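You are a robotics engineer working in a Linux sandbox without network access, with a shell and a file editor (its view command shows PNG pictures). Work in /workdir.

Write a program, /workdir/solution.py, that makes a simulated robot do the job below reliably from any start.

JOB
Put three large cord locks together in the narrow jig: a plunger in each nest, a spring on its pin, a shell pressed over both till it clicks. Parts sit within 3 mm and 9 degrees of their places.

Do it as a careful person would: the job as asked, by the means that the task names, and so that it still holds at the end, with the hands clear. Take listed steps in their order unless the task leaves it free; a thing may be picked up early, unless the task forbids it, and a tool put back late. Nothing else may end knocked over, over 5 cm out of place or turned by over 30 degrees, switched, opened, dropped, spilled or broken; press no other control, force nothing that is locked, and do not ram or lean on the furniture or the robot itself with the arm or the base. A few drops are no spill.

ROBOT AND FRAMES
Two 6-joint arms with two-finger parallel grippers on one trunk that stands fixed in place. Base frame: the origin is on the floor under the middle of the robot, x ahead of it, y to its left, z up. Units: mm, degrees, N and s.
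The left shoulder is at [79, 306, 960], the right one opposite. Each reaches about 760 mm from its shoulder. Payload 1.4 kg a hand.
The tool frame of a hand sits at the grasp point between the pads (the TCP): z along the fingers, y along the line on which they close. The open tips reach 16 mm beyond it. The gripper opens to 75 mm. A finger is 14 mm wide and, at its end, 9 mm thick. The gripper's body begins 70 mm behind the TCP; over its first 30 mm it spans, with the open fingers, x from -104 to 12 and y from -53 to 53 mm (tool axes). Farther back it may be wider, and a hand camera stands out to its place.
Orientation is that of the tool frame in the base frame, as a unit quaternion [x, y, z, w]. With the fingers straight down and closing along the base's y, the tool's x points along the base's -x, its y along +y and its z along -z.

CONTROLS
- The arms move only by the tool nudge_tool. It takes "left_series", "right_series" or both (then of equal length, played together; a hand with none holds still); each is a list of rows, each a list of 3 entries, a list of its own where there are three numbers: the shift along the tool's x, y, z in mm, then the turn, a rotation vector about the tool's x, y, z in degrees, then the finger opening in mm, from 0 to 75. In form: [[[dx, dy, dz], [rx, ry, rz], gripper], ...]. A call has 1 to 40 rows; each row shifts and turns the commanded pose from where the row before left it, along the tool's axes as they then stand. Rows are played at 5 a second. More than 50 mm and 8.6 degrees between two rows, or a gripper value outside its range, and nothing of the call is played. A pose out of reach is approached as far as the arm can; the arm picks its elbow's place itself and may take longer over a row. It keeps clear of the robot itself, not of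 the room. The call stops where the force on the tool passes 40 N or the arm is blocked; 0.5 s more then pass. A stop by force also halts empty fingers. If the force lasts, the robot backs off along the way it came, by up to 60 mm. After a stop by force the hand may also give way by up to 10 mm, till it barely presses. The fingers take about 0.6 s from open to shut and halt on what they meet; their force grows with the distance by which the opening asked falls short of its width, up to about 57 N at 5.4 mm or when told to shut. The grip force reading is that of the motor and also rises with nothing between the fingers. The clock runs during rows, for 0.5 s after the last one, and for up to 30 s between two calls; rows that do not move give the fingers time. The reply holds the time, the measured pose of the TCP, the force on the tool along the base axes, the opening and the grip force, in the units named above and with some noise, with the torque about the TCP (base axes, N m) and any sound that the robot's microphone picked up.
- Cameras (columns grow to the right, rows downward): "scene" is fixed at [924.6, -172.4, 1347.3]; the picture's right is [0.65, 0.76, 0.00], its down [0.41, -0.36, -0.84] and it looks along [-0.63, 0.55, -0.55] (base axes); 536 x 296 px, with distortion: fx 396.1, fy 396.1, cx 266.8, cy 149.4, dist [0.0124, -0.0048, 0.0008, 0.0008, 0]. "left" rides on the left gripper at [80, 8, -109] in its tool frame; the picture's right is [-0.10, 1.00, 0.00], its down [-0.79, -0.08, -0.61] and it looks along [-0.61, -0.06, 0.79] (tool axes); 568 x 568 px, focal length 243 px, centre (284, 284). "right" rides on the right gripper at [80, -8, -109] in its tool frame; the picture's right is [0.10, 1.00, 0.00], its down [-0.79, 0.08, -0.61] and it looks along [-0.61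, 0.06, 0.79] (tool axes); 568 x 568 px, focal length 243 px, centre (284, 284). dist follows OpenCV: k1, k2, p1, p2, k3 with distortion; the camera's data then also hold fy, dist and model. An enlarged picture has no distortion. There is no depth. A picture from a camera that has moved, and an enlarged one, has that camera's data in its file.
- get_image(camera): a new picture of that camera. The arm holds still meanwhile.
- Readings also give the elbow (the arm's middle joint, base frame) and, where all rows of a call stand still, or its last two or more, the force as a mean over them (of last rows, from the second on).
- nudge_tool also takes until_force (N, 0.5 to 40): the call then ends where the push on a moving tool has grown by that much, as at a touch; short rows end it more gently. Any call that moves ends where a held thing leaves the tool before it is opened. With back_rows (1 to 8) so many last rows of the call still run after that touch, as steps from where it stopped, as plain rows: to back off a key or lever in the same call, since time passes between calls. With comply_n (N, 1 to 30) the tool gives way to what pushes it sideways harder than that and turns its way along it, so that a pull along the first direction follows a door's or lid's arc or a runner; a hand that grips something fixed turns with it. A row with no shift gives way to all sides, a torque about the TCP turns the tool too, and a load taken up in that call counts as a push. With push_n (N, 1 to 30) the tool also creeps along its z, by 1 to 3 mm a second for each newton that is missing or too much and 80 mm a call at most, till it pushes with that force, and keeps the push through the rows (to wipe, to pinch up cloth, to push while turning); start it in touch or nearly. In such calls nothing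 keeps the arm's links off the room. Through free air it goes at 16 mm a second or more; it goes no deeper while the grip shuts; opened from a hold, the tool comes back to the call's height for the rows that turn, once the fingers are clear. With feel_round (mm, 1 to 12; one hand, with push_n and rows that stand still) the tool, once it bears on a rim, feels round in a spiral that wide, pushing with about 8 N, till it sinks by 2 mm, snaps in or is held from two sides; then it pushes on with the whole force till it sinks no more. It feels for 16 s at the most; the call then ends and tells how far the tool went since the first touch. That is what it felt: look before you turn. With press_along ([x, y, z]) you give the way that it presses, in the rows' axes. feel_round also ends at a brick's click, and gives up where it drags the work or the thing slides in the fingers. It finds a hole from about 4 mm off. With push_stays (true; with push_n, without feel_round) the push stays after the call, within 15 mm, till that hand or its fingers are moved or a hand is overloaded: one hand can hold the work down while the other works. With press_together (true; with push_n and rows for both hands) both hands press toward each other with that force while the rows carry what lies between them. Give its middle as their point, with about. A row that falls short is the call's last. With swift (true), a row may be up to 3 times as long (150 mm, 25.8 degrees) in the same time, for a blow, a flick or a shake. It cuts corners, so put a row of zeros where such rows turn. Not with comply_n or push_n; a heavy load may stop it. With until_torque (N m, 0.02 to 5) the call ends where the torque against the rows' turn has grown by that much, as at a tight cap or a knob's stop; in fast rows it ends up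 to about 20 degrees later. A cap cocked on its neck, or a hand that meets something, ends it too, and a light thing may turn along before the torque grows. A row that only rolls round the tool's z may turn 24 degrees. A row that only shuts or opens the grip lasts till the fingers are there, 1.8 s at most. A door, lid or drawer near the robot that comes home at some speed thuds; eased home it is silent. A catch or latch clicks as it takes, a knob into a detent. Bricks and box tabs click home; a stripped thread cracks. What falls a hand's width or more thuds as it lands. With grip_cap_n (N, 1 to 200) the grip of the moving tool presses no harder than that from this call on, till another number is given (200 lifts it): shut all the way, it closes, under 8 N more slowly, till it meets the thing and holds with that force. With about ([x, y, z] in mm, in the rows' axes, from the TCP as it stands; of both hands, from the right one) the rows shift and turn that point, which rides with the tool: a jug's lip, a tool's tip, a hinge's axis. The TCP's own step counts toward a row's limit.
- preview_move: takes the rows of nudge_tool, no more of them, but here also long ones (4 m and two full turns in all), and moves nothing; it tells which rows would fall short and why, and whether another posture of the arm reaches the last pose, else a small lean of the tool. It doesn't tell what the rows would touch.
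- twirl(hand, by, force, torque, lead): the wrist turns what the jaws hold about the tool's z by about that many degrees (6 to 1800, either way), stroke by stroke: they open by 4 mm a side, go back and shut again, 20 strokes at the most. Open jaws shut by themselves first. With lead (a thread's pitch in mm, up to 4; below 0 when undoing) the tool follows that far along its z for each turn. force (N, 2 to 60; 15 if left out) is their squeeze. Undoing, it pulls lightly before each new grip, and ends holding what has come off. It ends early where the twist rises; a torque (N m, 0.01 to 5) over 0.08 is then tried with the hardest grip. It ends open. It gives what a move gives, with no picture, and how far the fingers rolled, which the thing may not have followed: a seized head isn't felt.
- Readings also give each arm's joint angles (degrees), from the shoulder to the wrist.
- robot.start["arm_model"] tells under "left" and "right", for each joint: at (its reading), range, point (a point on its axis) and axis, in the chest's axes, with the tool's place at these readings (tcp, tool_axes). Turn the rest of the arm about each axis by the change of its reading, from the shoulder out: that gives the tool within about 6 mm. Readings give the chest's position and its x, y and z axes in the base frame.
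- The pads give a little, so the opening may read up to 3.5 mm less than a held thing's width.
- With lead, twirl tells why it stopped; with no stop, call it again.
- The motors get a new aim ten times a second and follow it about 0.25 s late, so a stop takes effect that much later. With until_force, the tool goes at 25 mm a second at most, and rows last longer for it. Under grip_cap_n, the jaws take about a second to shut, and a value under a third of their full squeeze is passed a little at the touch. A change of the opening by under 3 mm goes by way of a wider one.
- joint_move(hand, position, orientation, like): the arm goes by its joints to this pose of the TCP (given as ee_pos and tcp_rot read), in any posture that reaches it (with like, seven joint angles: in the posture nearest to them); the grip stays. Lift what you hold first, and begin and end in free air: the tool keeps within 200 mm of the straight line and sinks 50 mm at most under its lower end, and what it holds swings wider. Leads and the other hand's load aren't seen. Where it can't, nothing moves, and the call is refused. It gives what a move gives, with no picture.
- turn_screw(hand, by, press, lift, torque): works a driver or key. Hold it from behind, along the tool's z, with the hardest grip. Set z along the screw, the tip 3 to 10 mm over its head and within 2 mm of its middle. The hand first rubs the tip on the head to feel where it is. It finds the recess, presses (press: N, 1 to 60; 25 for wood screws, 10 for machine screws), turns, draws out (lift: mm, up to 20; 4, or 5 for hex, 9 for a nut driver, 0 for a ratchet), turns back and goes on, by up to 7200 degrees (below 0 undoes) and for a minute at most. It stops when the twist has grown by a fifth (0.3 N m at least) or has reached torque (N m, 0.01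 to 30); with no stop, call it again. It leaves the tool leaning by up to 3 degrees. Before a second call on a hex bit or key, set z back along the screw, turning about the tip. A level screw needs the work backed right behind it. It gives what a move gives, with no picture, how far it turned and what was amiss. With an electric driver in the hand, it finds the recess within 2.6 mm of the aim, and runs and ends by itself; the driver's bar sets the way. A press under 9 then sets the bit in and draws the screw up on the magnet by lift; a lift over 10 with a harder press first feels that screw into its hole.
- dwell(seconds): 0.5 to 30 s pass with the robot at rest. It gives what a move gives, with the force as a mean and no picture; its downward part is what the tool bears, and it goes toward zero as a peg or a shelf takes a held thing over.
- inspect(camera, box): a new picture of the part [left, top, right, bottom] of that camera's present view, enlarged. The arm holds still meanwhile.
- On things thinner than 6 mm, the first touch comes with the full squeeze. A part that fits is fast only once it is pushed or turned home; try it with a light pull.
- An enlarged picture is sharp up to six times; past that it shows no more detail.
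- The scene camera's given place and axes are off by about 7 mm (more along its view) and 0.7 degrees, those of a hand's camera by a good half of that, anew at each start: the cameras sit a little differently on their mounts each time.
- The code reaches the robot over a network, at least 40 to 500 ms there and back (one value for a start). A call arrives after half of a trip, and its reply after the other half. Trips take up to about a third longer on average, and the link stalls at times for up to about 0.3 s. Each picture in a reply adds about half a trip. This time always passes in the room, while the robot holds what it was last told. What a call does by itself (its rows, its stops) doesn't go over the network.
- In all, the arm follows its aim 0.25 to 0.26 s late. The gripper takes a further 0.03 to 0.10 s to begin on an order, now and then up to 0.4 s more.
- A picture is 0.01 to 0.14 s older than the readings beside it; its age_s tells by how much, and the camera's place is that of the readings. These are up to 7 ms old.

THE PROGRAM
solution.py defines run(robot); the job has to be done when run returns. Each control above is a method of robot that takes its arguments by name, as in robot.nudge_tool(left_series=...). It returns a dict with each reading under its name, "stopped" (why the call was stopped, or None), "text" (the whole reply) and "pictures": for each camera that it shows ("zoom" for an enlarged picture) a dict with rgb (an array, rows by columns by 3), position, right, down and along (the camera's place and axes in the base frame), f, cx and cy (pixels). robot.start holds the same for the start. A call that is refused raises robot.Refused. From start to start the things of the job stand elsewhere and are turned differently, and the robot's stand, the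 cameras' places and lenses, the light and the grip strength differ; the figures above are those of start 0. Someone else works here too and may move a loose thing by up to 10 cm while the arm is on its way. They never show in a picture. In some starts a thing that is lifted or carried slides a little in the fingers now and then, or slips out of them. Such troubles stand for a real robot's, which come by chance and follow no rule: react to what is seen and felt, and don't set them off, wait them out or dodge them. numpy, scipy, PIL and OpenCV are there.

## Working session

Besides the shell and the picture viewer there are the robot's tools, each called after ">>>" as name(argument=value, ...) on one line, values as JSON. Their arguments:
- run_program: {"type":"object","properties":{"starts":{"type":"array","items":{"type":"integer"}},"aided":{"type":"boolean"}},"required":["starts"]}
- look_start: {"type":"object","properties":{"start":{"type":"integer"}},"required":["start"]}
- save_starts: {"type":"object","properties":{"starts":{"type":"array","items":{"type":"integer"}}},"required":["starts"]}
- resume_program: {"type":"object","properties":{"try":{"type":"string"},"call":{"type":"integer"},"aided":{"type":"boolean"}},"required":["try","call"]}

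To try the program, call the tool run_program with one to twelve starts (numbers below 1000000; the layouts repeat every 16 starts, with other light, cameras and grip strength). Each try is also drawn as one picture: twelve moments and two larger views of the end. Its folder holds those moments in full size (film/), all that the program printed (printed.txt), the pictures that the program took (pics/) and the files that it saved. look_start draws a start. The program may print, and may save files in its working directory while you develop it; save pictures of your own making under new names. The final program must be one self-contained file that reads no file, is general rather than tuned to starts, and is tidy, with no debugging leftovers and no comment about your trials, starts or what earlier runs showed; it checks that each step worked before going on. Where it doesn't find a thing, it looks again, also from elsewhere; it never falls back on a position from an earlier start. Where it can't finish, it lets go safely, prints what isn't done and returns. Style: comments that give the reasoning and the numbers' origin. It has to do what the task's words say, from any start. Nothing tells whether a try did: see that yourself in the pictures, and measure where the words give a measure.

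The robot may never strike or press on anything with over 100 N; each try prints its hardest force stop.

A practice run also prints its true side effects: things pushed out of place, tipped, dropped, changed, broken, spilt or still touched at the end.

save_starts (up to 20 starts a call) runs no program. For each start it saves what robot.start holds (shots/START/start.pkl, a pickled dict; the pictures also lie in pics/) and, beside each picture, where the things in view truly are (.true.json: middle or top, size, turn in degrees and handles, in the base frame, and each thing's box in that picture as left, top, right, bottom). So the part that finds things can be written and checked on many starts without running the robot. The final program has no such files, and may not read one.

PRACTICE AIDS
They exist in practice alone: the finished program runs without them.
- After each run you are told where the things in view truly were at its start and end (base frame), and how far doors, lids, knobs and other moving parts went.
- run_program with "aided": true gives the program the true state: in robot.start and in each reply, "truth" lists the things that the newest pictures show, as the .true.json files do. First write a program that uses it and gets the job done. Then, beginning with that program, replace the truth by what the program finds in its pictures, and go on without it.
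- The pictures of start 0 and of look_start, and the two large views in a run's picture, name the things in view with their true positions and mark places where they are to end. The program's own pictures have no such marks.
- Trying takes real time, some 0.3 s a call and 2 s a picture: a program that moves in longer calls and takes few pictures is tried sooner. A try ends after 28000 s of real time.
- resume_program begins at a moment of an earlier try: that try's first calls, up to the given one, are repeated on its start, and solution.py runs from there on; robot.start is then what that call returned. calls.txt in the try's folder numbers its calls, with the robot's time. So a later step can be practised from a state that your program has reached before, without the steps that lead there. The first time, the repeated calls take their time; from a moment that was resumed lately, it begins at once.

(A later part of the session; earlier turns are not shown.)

```bash
cd /workdir/dev; cat p4_fit.py p5_kin.py
```

```text
# ----------------------------------------------------------------------------
# Pictures, and the fit of shapes to the edges in them.
# ----------------------------------------------------------------------------
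def spread(mm, deg):
    """Covariance of a pose from its standard deviations."""
    return np.diag(np.r_[np.broadcast_to(mm, 3), np.broadcast_to(deg, 3) * DEG] ** 2)


def round_kernel(radius):
    return cv2.getStructuringElement(cv2.MORPH_ELLIPSE, (2 * max(round(radius), 1) + 1,) * 2)


class Node:
    """A pose, in its parent's frame if it has one, and its covariance (None: it is given)."""

    def __init__(self, T, shape=None, cov=None, parent=None):
        self.shape, self.parent = shape, parent
        self.reset(T, cov)

    def reset(self, T, cov):
        self.local, self.prior, self.cov, self.prior_cov = T, T, cov, cov

    def loosen(self, mm, deg):
        """Take the last fit as the prior of the next, allowing for so much change."""
        self.reset(self.local, self.cov + spread(mm, deg))

    @property
    def T(self):
        return self.local if self.parent is None else self.parent.T @ self.local

    def lineage(self):
        return [self] + ([] if self.parent is None else self.parent.lineage())

    def levers(self, points, pull):
        """For each free node that carries this one: how its six freedoms act on `pull` at the points."""
        for n in self.lineage():
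            if n.cov is not None:
                R = np.eye(3) if n.parent is None else n.parent.T[:3, :3]
                yield n, np.c_[pull @ R, np.cross(points - n.T[:3, 3], pull) @ R]


def hidden(points, eye, things, margin=-0.15):
    result = np.zeros(len(points), bool)
    for thing in things:
        back = inv(thing.T)
        result |= thing.shape.hides(apply(back, points), apply(back, eye), margin)
    return result


class View:
    """One picture. `cam` is the Node of the camera's pose (x right, y down, z along)."""

    def __init__(self, picture, cam=None, blockers=()):
        self.rgb = picture['rgb']
        self.f, self.c = picture['f'], np.array([picture['cx'], picture['cy']]) - 0.5
        self.k1 = picture['dist'][0] if 'dist' in picture else 0.0
        self.size = np.array(self.rgb.shape[1::-1])
        axes = np.c_[picture['right'], picture['down'], picture['along']]
        self.read = pose(Rotation.from_matrix(axes).as_matrix(), picture['position'])
        self.cam = cam or Node(self.read)
        self.blockers = list(blockers)        # nodes that may stand in the way, as the hands do
        self.fields, self.redrawn = {}, {}
        # The square root evens out the grain and brings up the edges of the dark jig.
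        tone = np.sqrt(self.rgb.astype(np.float32) * 255 + 800)
        self.tone, self.grey = cv2.GaussianBlur(tone, (0, 0), 0.7), cv2.GaussianBlur(tone.mean(2), (0, 0), 0.45)

    def frozen(self):
        """This view with the camera taken as given, where it is now."""
        view = copy.copy(self)
        view.cam, view.redrawn = Node(self.cam.T), {}
        return view

    def project(self, points):
        p = apply(inv(self.cam.T), points)
        xy = p[..., :2] / np.maximum(p[..., 2:], 1.0)
        return xy * (1 + self.k1 * (xy ** 2).sum(-1, keepdims=True)) * self.f + self.c

    def rays(self, pixels):
        xy = (np.asarray(pixels, float) - self.c) / self.f
        xy = xy / (1 + self.k1 * (xy ** 2).sum(-1, keepdims=True))
        return unit(np.concatenate([xy, np.ones_like(xy[..., :1])], -1)) @ self.cam.T[:3, :3].T

    def on_level(self, pixels, z):
        eye, d = self.cam.T[:3, 3], self.rays(pixels)
        return eye + d * ((z - eye[2]) / np.minimum(d[..., 2:], -0.02))

    def scale(self, point):
        """Pixels per mm at a point."""
        return self.f / max(apply(inv(self.cam.T), point)[2], 30.0)

    def inside(self, pixels, border=2):
        return ((pixels > border) & (pixels < self.size - 1 - border)).all(-1)

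    def sample(self, image, pixels):
        p = pixels.astype(np.float32)
        return cv2.remap(image, p[..., 0], p[..., 1], cv2.INTER_LINEAR, borderMode=cv2.BORDER_REPLICATE)

    def ripple(self, kernel):
        """Near 1 where light and dark alternate within the kernel, but 0 at a plain edge."""
        depth = (cv2.morphologyEx(self.grey, cv2.MORPH_CLOSE, kernel)
                 - cv2.morphologyEx(self.grey, cv2.MORPH_OPEN, kernel))
        return depth ** 3 / (depth ** 3 + 11.0 ** 3)

    def wires(self, T):
        """This view, redrawn to be bright where wires cross the axis of a spring at T."""
        a, b = self.project(apply(T, [-Z, Z]))
        way, size = round(heading(b - a) / (10 * DEG)) % 18, max(round(self.scale(T[:3, 3])), 2)
        if (way, size) not in self.redrawn:
            # The kernel is 2 mm long, a little more than the pitch.
            end = np.round(size * np.array([np.cos(way * 10 * DEG), np.sin(way * 10 * DEG)])).astype(int)
            kernel = cv2.line(np.zeros((2 * size + 1,) * 2, np.uint8), (size - end).tolist(),
                              (size + end).tolist(), 1)
            patch = cv2.morphologyEx(self.ripple(kernel), cv2.MORPH_CLOSE, round_kernel(0.7 * size))
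            view = self.redrawn[way, size] = copy.copy(self)
            view.tone = np.dstack([cv2.GaussianBlur(patch * 100, (0, 0), 0.5 + 0.12 * size)] * 3)
            view.fields = {}
        return self.redrawn[way, size]

    def edge_field(self, blur):
        """Edge direction (angle doubled, so that both senses agree) times a levelled strength."""
        if blur not in self.fields:
            gx, gy = (cv2.Sobel(self.tone, cv2.CV_32F, *k) / 5.3 for k in ((1, 0), (0, 1)))
            power = (gx * gx + gy * gy).mean(2)
            field = np.dstack([(gx * gx - gy * gy).mean(2), 2 * (gx * gy).mean(2)])
            self.fields[blur] = cv2.GaussianBlur(field / (power + 7.0 ** 2)[..., None], (0, 0), blur)
        return self.fields[blur]

    def agreement(self, pixels, across, blur):
        """How well rows of pixels lie on edges of the picture that have the normals `across`."""
        field = self.sample(self.edge_field(blur), pixels)
        score = (field[..., 0] * (across[..., 0] ** 2 - across[..., 1] ** 2)
                 + field[..., 1] * 2 * across[..., 0] * across[..., 1])
        return (score * self.inside(pixels)).mean(-1)

    def match(self, points, directions, blur):
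        """The same for edge points in space (guess, point, 3) with their directions."""
        uv = self.project(points)
        return self.agreement(uv, unit(self.project(points + directions) - uv)[..., ::-1] * [1, -1], blur)

    def blocked(self, points, others=(), own=None):
        return hidden(points, self.cam.T[:3, 3], [o for o in others if o is not own and o not in self.blockers]) | \
            hidden(points, self.cam.T[:3, 3], [b for b in self.blockers if b is not own], 0.4)

    def lever(self, points, across):
        """How far points move along `across` in the picture, per mm that they move in space."""
        uv = self.project(points)
        return np.stack([((self.project(points + 0.01 * e) - uv) * across).sum(1) * 100 for e in (X, Y, Z)], 1)


class Probe:
    """The picture's edge strength across each visible edge point of a body in a view."""

    def __init__(self, view, body, others, reach, step=5.0, soft=0.0):
        self.view, self.body, self.soft = view, body, soft * view.scale(body.T[:3, 3])
        reach = max(reach, 2.5 * self.soft + 2)
        eye = view.cam.T[:3, 3]
        step = max(step / view.scale(body.T[:3, 3]), 0.25)
        p, d, out = body.shape.samples(apply(inv(body.T), eye), step)
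        p, d, out = apply(body.T, p), d @ body.T[:3, :3].T, out @ body.T[:3, :3].T
        keep = view.inside(view.project(p)) & ((p - eye) @ view.cam.T[:3, 2] > 20)
        self.whole = int(keep.sum())
        keep[keep] = ~view.blocked(p[keep], others, body)
        p, d, out = p[keep], d[keep], out[keep]
        self.n, self.points, self.directions = len(p), p, d
        if self.n < 3:
            self.n = 0
            return
        self.uv = view.project(p)
        along = unit(view.project(p + 0.1 * d) - self.uv)
        self.across = along[:, ::-1] * [1, -1]
        self.lever = pull = view.lever(p, self.across)
        self.offsets = np.arange(-reach, reach + 0.1, 0.5 if reach < 8 else 1.0)
        grid = self.uv[:, None] + self.across[:, None] * self.offsets[None, :, None]
        slope = sum(view.sample(view.tone, grid + s * 0.75 * self.across[:, None] + t * along[:, None]) * s
                    for s in (-1, 1) for t in (-1.5, 0, 1.5)) / 3
        strength = np.linalg.norm(slope, axis=2) / np.sqrt(3)
        side = np.sign(((np.cross(d, unit(p - eye)) * out).sum(1))
                       * (np.cross(d, unit(p - eye)) * pull).sum(1))
        strength[slope.sum(2) * side[:, None] > 0] *= 0.35
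        # Only ridges count, each at its own sub-pixel place.
        left, mid, right = strength[:, :-2], strength[:, 1:-1], strength[:, 2:]
        ridge = (mid >= left) & (mid > right)
        fine = 0.5 * (left - right) / np.minimum(left - 2 * mid + right, -1e-6)
        self.places = self.offsets[1:-1] + np.clip(fine, -0.5, 0.5) * (self.offsets[1] - self.offsets[0])
        # Grain gives slopes of 1 to 2 levels; from about 8 on an edge is certain.
        self.weights = np.where(ridge, mid ** 3 / (mid ** 3 + 6.0 ** 3) * (1 + mid / 60), 0.0)

    def seek(self, span):
        """Pull toward the shift of the whole outline, up to span mm, that suits the picture best."""
        reach = min(span * self.view.scale(self.body.T[:3, 3]), 90)
        step = max(1.5, reach / 22)
        shifts = grid(*[np.arange(-reach, reach + 0.1, step)] * 2)
        pick = np.linspace(0, self.n - 1, min(self.n, 160)).astype(int)
        scores = self.view.agreement(self.uv[pick] + shifts[:, None], self.across[pick], round(step * 0.8))
        # Along a straight edge all shifts score alike: a slight bias keeps the least of them.
        best = shifts[(scores - 0.04 * (shifts ** 2).sum(1) / reach ** 2).argmax()]
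        self.pull = lambda moved, blur: (self.across @ best, np.ones(self.n))

    def pull(self, moved, blur):
        """Per point: where the edge is expected, given the points have moved so, and how surely."""
        w = self.weights * np.exp(-0.5 * ((self.places - moved[:, None]) / max(blur, self.soft)) ** 2)
        total = w.sum(1)
        return (w * self.places).sum(1) / (total + 1e-9), total / (total + 0.25)

    def support(self, blur=1.0):
        """The share of the points that lie on an edge of the picture."""
        return float(np.minimum(self.pull(np.zeros(self.n), blur)[1] * 1.25, 1).mean()) if self.n else 0.0


def free_nodes(pairs):
    return list(dict.fromkeys(n for view, body in pairs for n in view.cam.lineage() + body.lineage()
                              if n.cov is not None))


def remember(nodes):
    """A function that puts these nodes back as they are now."""
    saved = [(n, n.local, n.cov) for n in nodes]

    def restore():
        for n, local, cov in saved:
            n.local, n.cov = local, cov
    return restore


def fit(pairs, others=(), blurs=(4, 2, 1), step=5.0, seek=0.0):
    """Move the free nodes till the shapes lie on the pictures' edges. pairs: (view, body).

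    Each round probes the pictures anew and pulls every edge point toward the ridges within
    about `blur` pixels. With `seek`, a first round looks for the last outline up to so many mm off.
    Returns the last probes, taken at the result.
    """
    bodies = list(dict.fromkeys([b for _, b in pairs] + list(others)))
    nodes = free_nodes(pairs)
    slot = {n: slice(6 * k, 6 * k + 6) for k, n in enumerate(nodes)}
    size = 6 * len(nodes)
    for turn, blur in enumerate(([2] if seek else []) + list(blurs) if nodes else ()):
        probes = [b.shape.probe(v, b, bodies, 2.5 * blur + 2, step) for v, b in pairs]
        if seek and not turn and probes[-1].n:
            probes[-1].seek(seek)
        probes = [p for p in probes if p.n]
        H0, g0, rows = np.zeros((size, size)), np.zeros(size), []
        for n in nodes:
            H0[slot[n], slot[n]] = np.linalg.inv(n.prior_cov)
            g0[slot[n]] = H0[slot[n], slot[n]] @ gap(n.prior, n.local)
        for p in probes:
            rows.append(np.zeros((p.n, size)))
            for n, part in (*p.body.levers(p.points, p.lever), *p.view.cam.levers(p.points, -p.lever)):
                rows[-1][:, slot[n]] += part
        d, H = np.zeros(size), H0
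        for _ in range(8):
            H, g = H0.copy(), g0.copy()
            for p, J in zip(probes, rows):
                target, sure = p.pull(J @ d, blur)
                # Neighbouring points share their errors: each counts as good to 2 pixels only.
                JW = J.T * (sure / max(2.0, blur, p.soft) ** 2)
                H += JW @ J
                g += JW @ target
            d = np.linalg.solve(H, g)
        cov = np.linalg.inv(H)
        for n in nodes:
            n.local, n.cov = nudged(n.local, d[slot[n]]), cov[slot[n], slot[n]]
    return [b.shape.probe(v, b, bodies, 4, step) for v, b in pairs]


def observe(sights, others=(), least=0.55):
    """Fit one (view, body, seek) after the other, keeping only those that the pictures bear out.

    Right fits have a support of 0.7 or more, wrong ones 0.5 or less.
    Returns each one's support, 0 if it was not kept, or None if too little of it is in sight.
    """
    others = [*others, *(body for _, body, _ in sights)]
    kept, before, result = [], [], []
    for view, body, seek in sights:
        if Probe(view, body, others, 2, 3.0).n < 10:
            result.append(None)
            continue
        pairs = kept + [(view, body)]
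        restore = remember(free_nodes(pairs))
        after = [p.support() for p in fit(pairs, others, step=4.0, seek=seek)]
        if after[-1] >= least and all(new > old - 0.12 for new, old in zip(after, before)):
            kept, before = pairs, after
            result.append(after[-1])
        else:
            restore()
            result.append(0.0)
    return result


def peaks(guesses, scores, apart, count):
    """Indices of the best guesses that differ from each other by more than `apart`."""
    chosen, open_ = [], np.ones(len(scores), bool)
    while len(chosen) < count and open_.any():
        k = int(np.where(open_, scores, -np.inf).argmax())
        chosen.append(k)
        open_ &= (np.abs(guesses - guesses[k]) > apart).any(1)
    return chosen


def grid(*axes):
    return np.stack(np.meshgrid(*axes, indexing='ij'), -1).reshape(-1, len(axes))


def mean_support(probes):
    return sum(p.support() * p.n for p in probes) / max(sum(p.n for p in probes), 1)


def register(view, mover, bodies, wide_deg, others=(), tries=3):
    """Fit `mover`, which carries the camera, to bodies of known pose if it may be off by so many degrees."""
    start, eye = mover.local, view.cam.T[:3, 3]
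    probes = [Probe(view, b, [*bodies, *others], 2, 8.0) for b in bodies]
    if sum(p.n for p in probes) < 20:
        return 0.0
    points, directions = (np.concatenate([getattr(p, k) for p in probes]) for k in ('points', 'directions'))
    pick = np.linspace(0, len(points) - 1, 200).astype(int)
    step = max(3.0 / view.f, wide_deg * DEG / 14)
    pans = np.arange(-wide_deg * DEG, wide_deg * DEG + step / 2, step)
    sight = unit(points.mean(0) - eye)
    side = unit(np.cross(sight, view.cam.T[:3, 0]))
    turns = grid(pans, pans, np.linspace(-1, 1, 7) * wide_deg * DEG) @ [side, np.cross(sight, side), sight]
    R = Rotation.from_rotvec(turns).as_matrix()
    scores = view.match((points[pick] - eye) @ R + eye, directions[pick] @ R, round(step * view.f * 0.8))
    results = []
    for k in peaks(turns, scores, 2.5 * step, tries):
        mover.local = screw(turns[k], eye, 1.0) @ start
        support = mean_support(fit([(view, b) for b in bodies], others, (6, 4, 2, 1), 7.0))
        results.append((support, mover.local, mover.cov))
    support, mover.local, mover.cov = max(results, key=lambda r: r[0])
    return support


# ----------------------------------------------------------------------------
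# Arm kinematics.
# ----------------------------------------------------------------------------
JOINTS = [0, 1, 3, 4, 5, 6]                   # the third of the seven readings is no joint


def read_pose(reply, hand):
    return pose(Rotation.from_quat(reply[hand + '_tcp_rot']).as_matrix(), reply[hand + '_ee_pos'])


class Chain:
    """An arm: base turn, three parallel pitch joints, then two wrist joints whose axes meet."""

    def __init__(self, start, hand):
        model = start['arm_model'][hand]
        chest = pose(Rotation.from_matrix(np.array(start['chest axes']).T).as_matrix(),
                     start['chest position'])
        at = np.array(model['at'])[JOINTS] * DEG
        axes = unit(np.array(model['axis'])[JOINTS]) @ chest[:3, :3].T
        points = apply(chest, np.array(model['point'])[JOINTS])
        self.limits = np.array(model['range'])[JOINTS] * DEG
        # Undo the readings to get the axes at zero.
        undo = np.eye(4)
        self.axes, self.points = np.zeros((6, 3)), np.zeros((6, 3))
        for k in range(6):
            self.axes[k], self.points[k] = undo[:3, :3] @ axes[k], apply(undo, points[k])
            undo = screw(self.axes[k], self.points[k], -at[k]) @ undo
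        tool = pose(Rotation.from_matrix(np.array(model['tool_axes']).T).as_matrix(), model['tcp'])
        self.tool = undo @ chest @ tool
        # The wrist's centre, and the arm's plane at zero with (out, up) as its coordinates.
        self.wrist = self.points[4] + self.axes[4] * ((self.points[5] - self.points[4]) @ self.axes[4])
        self.out = unit(np.cross(self.axes[1], Z))
        self.flat = [complex((p - self.points[0]) @ self.out, p[2])
                     for p in (*self.points[1:4], self.wrist)]

    def links(self, q):
        frames = [np.eye(4)]
        for k in range(6):
            frames.append(frames[-1] @ screw(self.axes[k], self.points[k], q[k]))
        return frames

    def forward(self, q):
        return self.links(q)[6] @ self.tool

    def jacobian(self, q):
        """The tool's shift and turn (base axes) per radian of each joint."""
        frames = self.links(q)
        tcp = (frames[6] @ self.tool)[:3, 3]
        axes = np.array([F[:3, :3] @ a for F, a in zip(frames, self.axes)])
        points = np.array([apply(F, p) for F, p in zip(frames, self.points)])
        return np.c_[np.cross(axes, tcp - points), axes].T

    def skeleton(self, q):
        """Shoulder, elbow, forearm's end and wrist centre for joint angles (..., 6)."""
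        pitch = np.cumsum(q[..., 1:4], -1)
        flat = self.flat[0] + np.cumsum(np.diff(self.flat) * np.exp(-1j * pitch), -1)
        flat = np.concatenate([np.full_like(flat[..., :1], self.flat[0]), flat], -1)
        way = heading(self.out) + q[..., :1] * np.sign(self.axes[0, 2])
        return np.stack([self.points[0, 0] + flat.real * np.cos(way),
                         self.points[0, 1] + flat.real * np.sin(way), flat.imag], -1)

    def inverse(self, T):
        """Joint angles (elbow up) for tool poses (..., 4, 4), and their least distance from a limit.

        That distance is negative out of reach.
        """
        D = np.asarray(T) @ inv(self.tool)
        wrist = D[..., :3, :3] @ self.wrist + D[..., :3, 3]
        dx, dy = wrist[..., 0] - self.points[0, 0], wrist[..., 1] - self.points[0, 1]
        turn = np.angle((dx + 1j * dy) * np.exp(-1j * heading(self.out)))
        c, s = np.cos(turn)[..., None], np.sin(turn)[..., None]
        out = c * self.out + s * np.cross(Z, self.out)
        side = np.cross(Z, out)
        roll_axis = D[..., :3, :3] @ self.axes[5]
        # At zero the roll axis lies along the pitch axis: the fifth angle is the one between them.
        start = self.axes[5] @ self.axes[1]
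        q5 = np.arccos(np.clip((roll_axis * side).sum(-1) * np.sign(start), -1, 1))
        bend_axis = unit(np.cross(side * np.sign(start), roll_axis))
        bend0 = complex(self.axes[4] @ self.out, self.axes[4, 2])
        pitch = -np.angle(((bend_axis * out).sum(-1) + 1j * bend_axis[..., 2]) / bend0)
        turned = D[..., :3, :3] @ self.axes[4]
        q6 = np.arctan2((np.cross(bend_axis, turned) * roll_axis).sum(-1), (bend_axis * turned).sum(-1))
        shoulder, elbow, fore, centre = self.flat
        span = np.hypot(dx, dy) + 1j * wrist[..., 2] - (centre - fore) * np.exp(-1j * pitch) - shoulder
        a, b, d = abs(elbow - shoulder), abs(fore - elbow), np.abs(span)
        cos_bend = (d * d - a * a - b * b) / (2 * a * b)
        bend = np.arccos(np.clip(cos_bend, -1, 1))
        upper = np.angle(span) + np.arctan2(b * np.sin(bend), a + b * np.cos(bend))
        q2 = np.angle(elbow - shoulder) - upper
        q3 = np.angle(fore - elbow) - (upper - bend) - q2
        q = np.stack([turn * np.sign(self.axes[0, 2]), q2, q3, pitch - q2 - q3, q5, q6], -1)
        q = (q + np.pi) % (2 * np.pi) - np.pi
        room = np.minimum(q - self.limits[:, 0], self.limits[:, 1] - q).min(-1)
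        return q, np.where(cos_bend > 1, (a + b - d) / a - 0.04, room)
```

```bash
cd /workdir/dev; cat p6_arm.py p7_space.py
```

```text
# ----------------------------------------------------------------------------
# Cameras and arms.
# ----------------------------------------------------------------------------
# Half of each joint's backlash, which the readings do not show, and how far its motor lags behind
# its aim through friction. Both are from small moves to and fro in front of the jig.
BACKLASH = np.array([0.145, 0.07, 0.01, 0.02, 0.065, 0.04]) * DEG
FRICTION = np.array([0.05, 0.3, 0.05, 0.55, 0.45, 0.5]) * DEG
# N mm per radian that a joint's motor gives for lagging behind its aim, from presses on the jig.
STIFFNESS = np.array([200, 200, 200, 50, 50, 50]) * 1e3


LINK_BALL = np.r_[box(28, 28, 28), 48 * np.eye(3), -48 * np.eye(3)]


class Camera:
    def __init__(self, robot, name, node):
        self.robot, self.name, self.node = robot, name, node
        self.whole = View(robot.start['pictures'][name], node)
        self.blockers = []

    def look(self, point=None, radius=0.0):
        """A new picture, enlarged till it just holds a ball round the point."""
        size = self.whole.size
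        zoom = 0 if point is None else min(size.min() / (2 * radius * self.whole.scale(point)), 6)
        if zoom < 1.15:
            return View(self.robot.get_image(camera=self.name)['pictures'][self.name], self.node, self.blockers)
        half = size / zoom / 2
        middle = np.clip(self.whole.project(point), half, size - half)
        return View(self.enlarged(np.r_[middle - half, middle + half].round()), self.node, self.blockers)

    def enlarged(self, frame):
        return self.robot.inspect(camera=self.name, box=[int(v) for v in frame])['pictures']['zoom']

    def scan(self, points, fineness):
        """Enlarged pictures, joined into one, that show these points at up to so many pixels per mm."""
        size, uv = self.whole.size, self.whole.project(points)
        tile = np.round(size / np.clip(fineness / self.whole.scale(points.mean(0)), 1.5, 6))
        # Neighbours overlap by two pixels, as the whole picture is slightly distorted.
        cells = np.unique((uv - uv.min(0)) // (tile - 2), axis=0)
        corners = np.unique(np.clip(np.floor(uv.min(0)) + cells * (tile - 2), 0, size - tile), axis=0)
        pictures = [self.enlarged(np.r_[corner, corner + tile]) for corner in corners]
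        first = pictures[0]
        places = np.round([[first['cx'] - p['cx'], first['cy'] - p['cy']] for p in pictures]).astype(int)
        places -= places.min(0)
        height, width = first['rgb'].shape[:2]
        rgb = np.empty((*(places.max(0)[::-1] + (height, width)), 3), np.uint8)
        rgb[:] = np.median(np.concatenate([p['rgb'][::8, ::8] for p in pictures]), (0, 1))
        for (u, v), p in zip(places, pictures):
            rgb[v:v + height, u:u + width] = p['rgb']
        return View(dict(first, rgb=rgb, cx=first['cx'] + places[0, 0], cy=first['cy'] + places[0, 1]),
                    self.node, self.blockers)


class ReadingError:
    """Learns how the tool's true pose differs from its reading: a Gaussian process.

    The sizes come from comparing readings with pictures of the jig: most of the error is a
    constant offset of each joint, a little changes with posture, and half a millimetre
    holds only till the arm has moved on by a few centimetres.
    """

    def __init__(self, chain):
        self.chain, self.places, self.infos, self.pulls = chain, [], [], []
        self.solver = None

    def place(self, q, travel):
        T, J = self.chain.forward(q), self.chain.jacobian(q)
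        turn_only, frame, tool = J.copy(), np.eye(6), np.kron(np.eye(2), T[:3, :3])
        turn_only[:3], frame[:3, 3:] = 0, -skew(T[:3, 3] - [500, 0, TABLE])
        steady = np.c_[J * 1.6 * DEG, turn_only * 0.5 * DEG, frame @ spread(10, 0.7) ** 0.5,
                       tool @ spread(1.5, 0.15) ** 0.5]
        return q, travel, steady, np.c_[J * 0.04 * DEG, spread(0.3, 0.02) ** 0.5]

    @staticmethod
    def kernel(a, b):
        (qa, sa, fa, ga), (qb, sb, fb, gb) = ([np.array(v) for v in zip(*p)] for p in (a, b))
        alike = np.exp(-0.5 * ((qa[:, None] - qb[None]) ** 2).sum(2) / (32 * DEG) ** 2)
        recent = np.exp(-np.abs(sa[:, None] - sb[None]) / 30)
        return (np.vstack(fa) @ np.vstack(fb).T + np.kron(alike, spread(0.9, 0.2))
                + np.kron(recent, np.ones((6, 6))) * (np.vstack(ga) @ np.vstack(gb).T))

    def add(self, q, travel, info, pull):
        if self.places and travel - self.places[-1][1] < 0.5:
            self.infos[-1], self.pulls[-1] = self.infos[-1] + info, self.pulls[-1] + pull
        else:
            # The first fixes are wide pictures of the jig and stay; of the rest the oldest go.
            for series, item in ((self.places, self.place(q, travel)), (self.infos, info), (self.pulls, pull)):
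                series[:] = series[:8] + series[8:][-50:] + [item]
        self.solver = None

    def predict(self, q, travel):
        here = [self.place(q, travel)]
        prior = self.kernel(here, here)
        if not self.places:
            return np.zeros(6), prior
        if self.solver is None:
            info = block_diag(*self.infos)
            self.solver = np.linalg.solve(np.eye(len(info)) + info @ self.kernel(self.places, self.places),
                                          np.c_[np.concatenate(self.pulls), info])
        k = self.kernel(here, self.places)
        cov = prior - k @ self.solver[:, 1:] @ k.T
        return k @ self.solver[:, 0], (cov + cov.T) / 2 + spread(0.1, 0.02)


class Arm:
    """One arm. `tool` is the node of its true pose; the camera and the fingers hang on it."""

    def __init__(self, robot, hand):
        self.robot, self.hand, self.chain = robot, hand, Chain(robot.start, hand)
        self.error = ReadingError(self.chain)
        self.read = read_pose(robot.start, hand)
        self.travel, self.way = 0.0, np.ones(6)          # each joint's last sense of turning
        self.width = self.opening = min(robot.start[hand + '_width'], 75)
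        self.given_mount = inv(self.read) @ View(robot.start['pictures'][hand]).read
        self.tool = Node(self.read)
        self.body = Node(np.eye(4), hand_shape(self.width), parent=self.tool)
        self.camera = Camera(robot, hand, Node(self.given_mount, parent=self.tool))
        self.limbs = Node(np.eye(4))
        self.sync(self.read)
        # The joint angles round which the present command holds the arm, and their variance (mm2).
        self.rest, self.doubt, self.lead = self.q, 9.0, 0

    def sync(self, reading=None):
        """Learn from any fit of the tool since the last reading, and take a new one."""
        tool, read = self.tool, self.read
        if reading is not None:
            read = self.chain.forward(self.chain.inverse(reading)[0] - self.way * BACKLASH)
        if tool.cov is not tool.prior_cov:
            after, before = np.linalg.inv(tool.cov), np.linalg.inv(tool.prior_cov)
            self.error.add(self.q, self.travel, after - before,
                           after @ gap(tool.local, self.read) - before @ gap(tool.prior, self.read))
        moved = gap(read, self.read)
        self.travel += max(norm(moved[:3]) + 60 * norm(moved[3:]) - 0.4, 0)
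        self.read, self.q = read, self.chain.inverse(read)[0]
        self.offset, cov = self.error.predict(self.q, self.travel)
        tool.reset(nudged(read, self.offset), cov)
        self.limbs.shape = Shape()
        bones = self.chain.skeleton(self.q)
        for a, b in zip(bones, bones[1:]):
            self.limbs.shape.solid(np.r_[a + LINK_BALL, b + LINK_BALL], edges=False)

    def calibrate(self):
        """Find the camera's true place on the hand from how it sees the fingers, open and nearly shut."""
        mount, tool = self.camera.node, self.tool
        mount.reset(self.given_mount, spread(4, 0.5))
        tool.reset(tool.local, None)
        wide = View(self.robot.start['pictures'][self.hand], mount), Node(np.eye(4), finger_shape(self.width),
                                                                         parent=tool)
        fit([wide], blurs=(6, 4, 2, 1), step=3, seek=10)
        self.grip(14, 3)
        close = self.look(self.tool.T[:3, 3], 36), Node(np.eye(4), finger_shape(self.width), parent=tool)
        close[0].blockers = []
        tool.reset(tool.local, None)
        fit([wide, close], blurs=(4, 2, 1, 1), step=3, seek=3)
        mount.reset(mount.local, None)
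        self.sync()

    def look(self, point=None, radius=0.0):
        view = self.camera.look(point, radius)
        self.sync(view.read @ inv(self.given_mount))
        return view

    def joints(self, goal):
        """The joint readings at which the tool truly has this pose."""
        q = self.chain.inverse(nudged(goal, -self.offset))[0]
        far = norm(gap(goal, self.tool.T)[:3])
        return self.chain.inverse(nudged(goal, -self.error.predict(q, self.travel + far)[0]))[0]

    def follow(self, path, forces=None, **options):
        """Go through joint angles, one a row. Returns why the arm was stopped, or None.

        A joint that turns back has its friction and backlash taken up at once, so that all start together.
        With `forces`, one a row, the aims lead further by what makes the tool push with that force.
        """
        def aim():
            return self.chain.forward(self.rest + self.way * (FRICTION + BACKLASH) + self.lead)

        last, rows, first, farthest, way = aim(), [], self.rest, self.rest, self.way
        for k, q in enumerate(path):
            self.way = np.where((farthest - q) * self.way > 0.03 * DEG, -self.way, self.way)
            farthest = np.where((q - farthest) * self.way > 0, q, farthest)
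            self.rest = q
            self.lead = 0 if forces is None else self.chain.jacobian(q)[:3].T @ forces[k] / STIFFNESS
            step = gap(aim(), last)
            pieces = int(max(norm(step[:3]) / 48, norm(step[3:]) / (8.4 * DEG))) + 1
            for _ in range(pieces):
                new = nudged(last, step / pieces)
                row, last = inv(last) @ new, new
                rows.append([row[:3, 3].tolist(), (rotvec(row[:3, :3]) / DEG).tolist(), self.opening])
        rows.append([[0, 0, 0], [0, 0, 0], self.opening])
        self.heard = ''
        for k in range(0, len(rows), 40):
            self.reply = self.robot.nudge_tool(**{self.hand + '_series': rows[k:k + 40]}, **options)
            self.heard += self.reply['text']
            self.width = self.reply[self.hand + '_width']
            self.body.shape = hand_shape(self.width)
            self.sync(read_pose(self.reply, self.hand))
            if self.reply['stopped']:
                # After a stop the command is the reading.
                self.rest, self.lead, self.doubt = self.q - self.way * FRICTION, 0, 9.0
                return self.reply['stopped']
        if forces is None:
            # The arm sticks at random within 0.5 mm of where the command holds it: average that out.
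            far = norm(self.chain.jacobian(self.q)[:3] @ (self.rest - first))
            self.doubt += 0.15 ** 2 + (0.03 * far) ** 2 + 0.5 ** 2 * (self.way != way)[:4].any()
            gain = self.doubt / (self.doubt + 0.5 ** 2)
            self.rest = self.rest + (self.q - self.rest) * [gain, gain, gain, gain, 1, 1]
            self.doubt *= 1 - gain
        return None

    def line(self, start, end, pace):
        """Joint angles that take the tool straight from one set to another, `pace` mm a row."""
        a, b = self.chain.forward(start), self.chain.forward(end)
        step = gap(b, a)
        count = int(max(norm(step[:3]) / pace, norm(step[3:]) / (6 * DEG))) + 1
        return list(self.chain.inverse(np.array([nudged(a, step * (k + 1) / count) for k in range(count)]))[0])

    def gentle(self, goal):
        """Joint angles for a pose. The last two joints are sticky: the others make up for small turns of them."""
        q = self.joints(goal)
        J, spared = self.chain.jacobian(q)[:3], (q - self.rest) * (np.arange(6) > 3)
        spared[np.abs(spared) > 0.5 * DEG] = 0
        return q - spared + np.r_[np.linalg.solve(J[:, :3], J @ spared), 0, 0, 0]

    def descend(self, goal, pace=3.5):
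        """Come straight down on a pose, from 6 mm at least: that is how the arm lands most exactly."""
        height = max(self.tool.T[2, 3] - goal[2, 3] - 2, 6)
        top = self.gentle(shift(0, 0, height) @ goal)
        return self.follow([*self.line(self.rest, top, 8), *self.line(top, self.gentle(goal), pace)])

    def rise(self, height, pace=4.0):
        return self.follow(self.line(self.rest, self.gentle(shift(0, 0, height) @ self.tool.T), pace))

    def grip(self, opening, rows=2):
        self.opening = float(opening)
        return self.follow([self.rest] * rows, np.zeros((rows, 3)))
# ----------------------------------------------------------------------------
# Keeping clear of things.
# ----------------------------------------------------------------------------
def prism(T, x, y, z, pad=0.0):
    """The planes of a box that is carried down to the floor: what clears it may rise straight up."""
    planes = [[1, 0, 0, -x[1]], [-1, 0, 0, x[0]], [0, 1, 0, -y[1]], [0, -1, 0, y[0]], [0, 0, 1, -z[1]]]
    return (np.array(planes) - [0, 0, 0, pad]) @ inv(T)


def prism_round(node, pad=0.0):
    """The upright prism that holds a node's shape, turned like its flattest axis."""
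    axes = node.T[:3, :3].T
    frame = pose(rot(Z * heading(axes[np.abs(axes[:, 2]).argmin()])), node.T[:3, 3])
    corners = apply(inv(frame) @ node.T, node.shape.corners)
    return prism(frame, *np.c_[corners.min(0), corners.max(0)], pad)


def outside(planes, points):
    return (np.asarray(points) @ planes[:, :3].T + planes[:, 3]).max(-1)


def leaflet_prism(T, pad):
    planes = [[1, 0, 0, -210], [-1, 0, 0, -210], [0, -0.867, 0.498, -83.7], [0, 0.988, 0.155, -95.3], [0, 0, 1, -265]]
    return (np.array(planes) - [0, 0, 0, pad]) @ inv(T)


def cluster(points, radii):
    """Balls, with the middle and the radius of one that holds them all."""
    points = np.asarray(points, float)
    middle = (points.min(0) + points.max(0)) / 2
    return points, np.broadcast_to(radii, len(points)), middle, (np.linalg.norm(points - middle, axis=1) + radii).max()


@functools.cache
def hand_balls(width, play=0.0):
    """The hand as clusters of balls, fingertips first, as each finger opens by `play` from a width.

    The eyes guide only the fingertips, so farther back the radii grow by what 1.5 degrees would make.
    """
    groups = []
    for stations in ((16, 14, 11.5, 9, 6, 3), (0, -4, -8, -12.8, -18), (-24, -31, -38, -44, -50)):
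        points = []
        for z in stations:
            back, inner, front, outer = (np.interp(z, FINGER[:, 0, 2], ends[:, k])
                                         for ends in (FINGER.min(1), FINGER.max(1)) for k in (0, 1))
            sides = width / 2 + np.unique([inner, inner + play, outer + play])
            points.append(grid(np.linspace(back, front, 3 if z > 5 else 5), np.r_[sides, -sides], [z]))
        groups.append(np.concatenate(points))
    for x in ((-104, -90, -75), (-60, -46, -32), (-17, -3, 12)):
        groups.append(np.r_[grid(x, np.linspace(-53, 53, 9), [-70]), grid(x[::2], [-53, 0, 53], [-100])])
    return [cluster(p, 0.026 * np.maximum(np.linalg.norm(p - FINGER_TIP * Z, axis=1) - 8, 0)) for p in groups] + [
        cluster([[80, 8, -109], [80, -8, -109], [55, 0, -112], [30, 0, -115]], [21, 21, 17, 17]),
        cluster([[-44, 0, z] for z in (-120, -150, -180)], 46)]


class Space:
    """The room's obstacles as convex prisms. Floors are those that fingertips may come close to."""

    def __init__(self, floors, others):
        self.floors, self.planes = len(floors), np.array([*floors, *others])

    def gaps(self, points):
        """(..., 3) -> (..., obstacle): distance from each, a little low near its edges."""
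        return functools.reduce(np.maximum, (points @ p[:, :3].T + p[:, 3] for p in self.planes.transpose(1, 0, 2)))

    def hand(self, tools, clusters, enough=8.0):
        """For tool poses (n, 4, 4): how far the fingertips stay off the floors, and all else off all.

        Distances beyond `enough` are given as that.
        """
        least = np.full((2, len(tools)), float(enough))
        for k, (points, radii, middle, reach) in enumerate(clusters):
            i, j = np.nonzero(self.gaps(tools[:, :3, :3] @ middle + tools[:, :3, 3]) < reach + enough)
            planes = self.planes[j] @ tools[i]
            gaps = functools.reduce(np.maximum, (p[:, :3] @ points.T + p[:, 3:] for p in planes.transpose(1, 0, 2)))
            np.minimum.at(least, (((j >= self.floors) | (k > 0)).astype(int), i), (gaps - radii).min(1))
        return least

    def links(self, chain, q):
        """How far the forearm and the wrist stay off all, for joint angles (n, 6)."""
        _, elbow, fore, wrist = np.moveaxis(chain.skeleton(q), 1, 0)
        return self.gaps(np.array([elbow, (elbow + fore) / 2, (elbow + 3 * fore) / 4, fore, wrist])).min((0, 2)) - 55


# Out of the way of the other arm and of the scene camera: drawn in, raised and turned outward.
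PARKED = {'left': np.array([-50, -10, 95, 78, 90, 0]) * DEG, 'right': np.array([50, -10, 95, 78, 90, 0]) * DEG}


def joint_line(chain, a, b, pace):
    """Joint angles evenly from a to b, so that the tool goes about `pace` mm a row."""
    far = norm(chain.forward(a)[:3, 3] - chain.forward(b)[:3, 3])
    count = int(max(far / pace, np.abs(b - a).max() / (0.2 * pace * DEG))) + 1
    return a + (b - a) * np.linspace(0, 1, count + 1)[1:, None]


def route(arm, goal, space, load=None, pace=30.0):
    """Joint readings that take the arm to the readings `goal`: up, across and down, as low as is safe."""
    chain = arm.chain
    balls = hand_balls(round(max(arm.width, arm.opening)))
    if load is not None:
        balls = balls + [cluster(apply(load.local, box(*load.kind.half)), 1.0)]

    def raised(q, z):
        T = chain.forward(q)
        rise = max(z - T[2, 3], 0)
        steps = np.linspace(0, rise, int(rise / (0.6 * pace)) + 2)
        path, room = chain.inverse(np.array([shift(0, 0, s) @ T for s in steps]))
        return path[:max(int(np.cumprod(room > 2 * DEG).sum()), 1)]

    def clearance(path):
        tools = np.array([nudged(chain.forward(q), arm.offset) for q in path])
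        return min(space.hand(tools, balls, 15).min(), space.links(chain, path).min())

    best = None
    for z in TABLE + np.array([45, 60, 80, 105, 140, 190, 250]):
        up, down = raised(arm.q, z), raised(goal, z)[::-1]
        drawn_in = [np.r_[q[0], PARKED[arm.hand][1:]] for q in (up[-1], down[0])]
        for stops in [[]] + ([drawn_in[:1], drawn_in[1:], drawn_in] if z > TABLE + 100 else []):
            corners = [up[-1], *stops, down[0]]
            room = min(clearance(np.r_[[a], joint_line(chain, a, b, 10)]) for a, b in zip(corners, corners[1:]))
            # Corners are cut by a few mm on the move, so the arm rests for a row at each.
            across = [q for a, b in zip(corners, corners[1:]) for q in (a, *joint_line(chain, a, b, pace))]
            path = [*up[1:], *across, *down]
            if room >= 12:
                return path
            if best is None or room > best[0]:
                best = room, path
    return best[1] if best[0] > 3 else None
```

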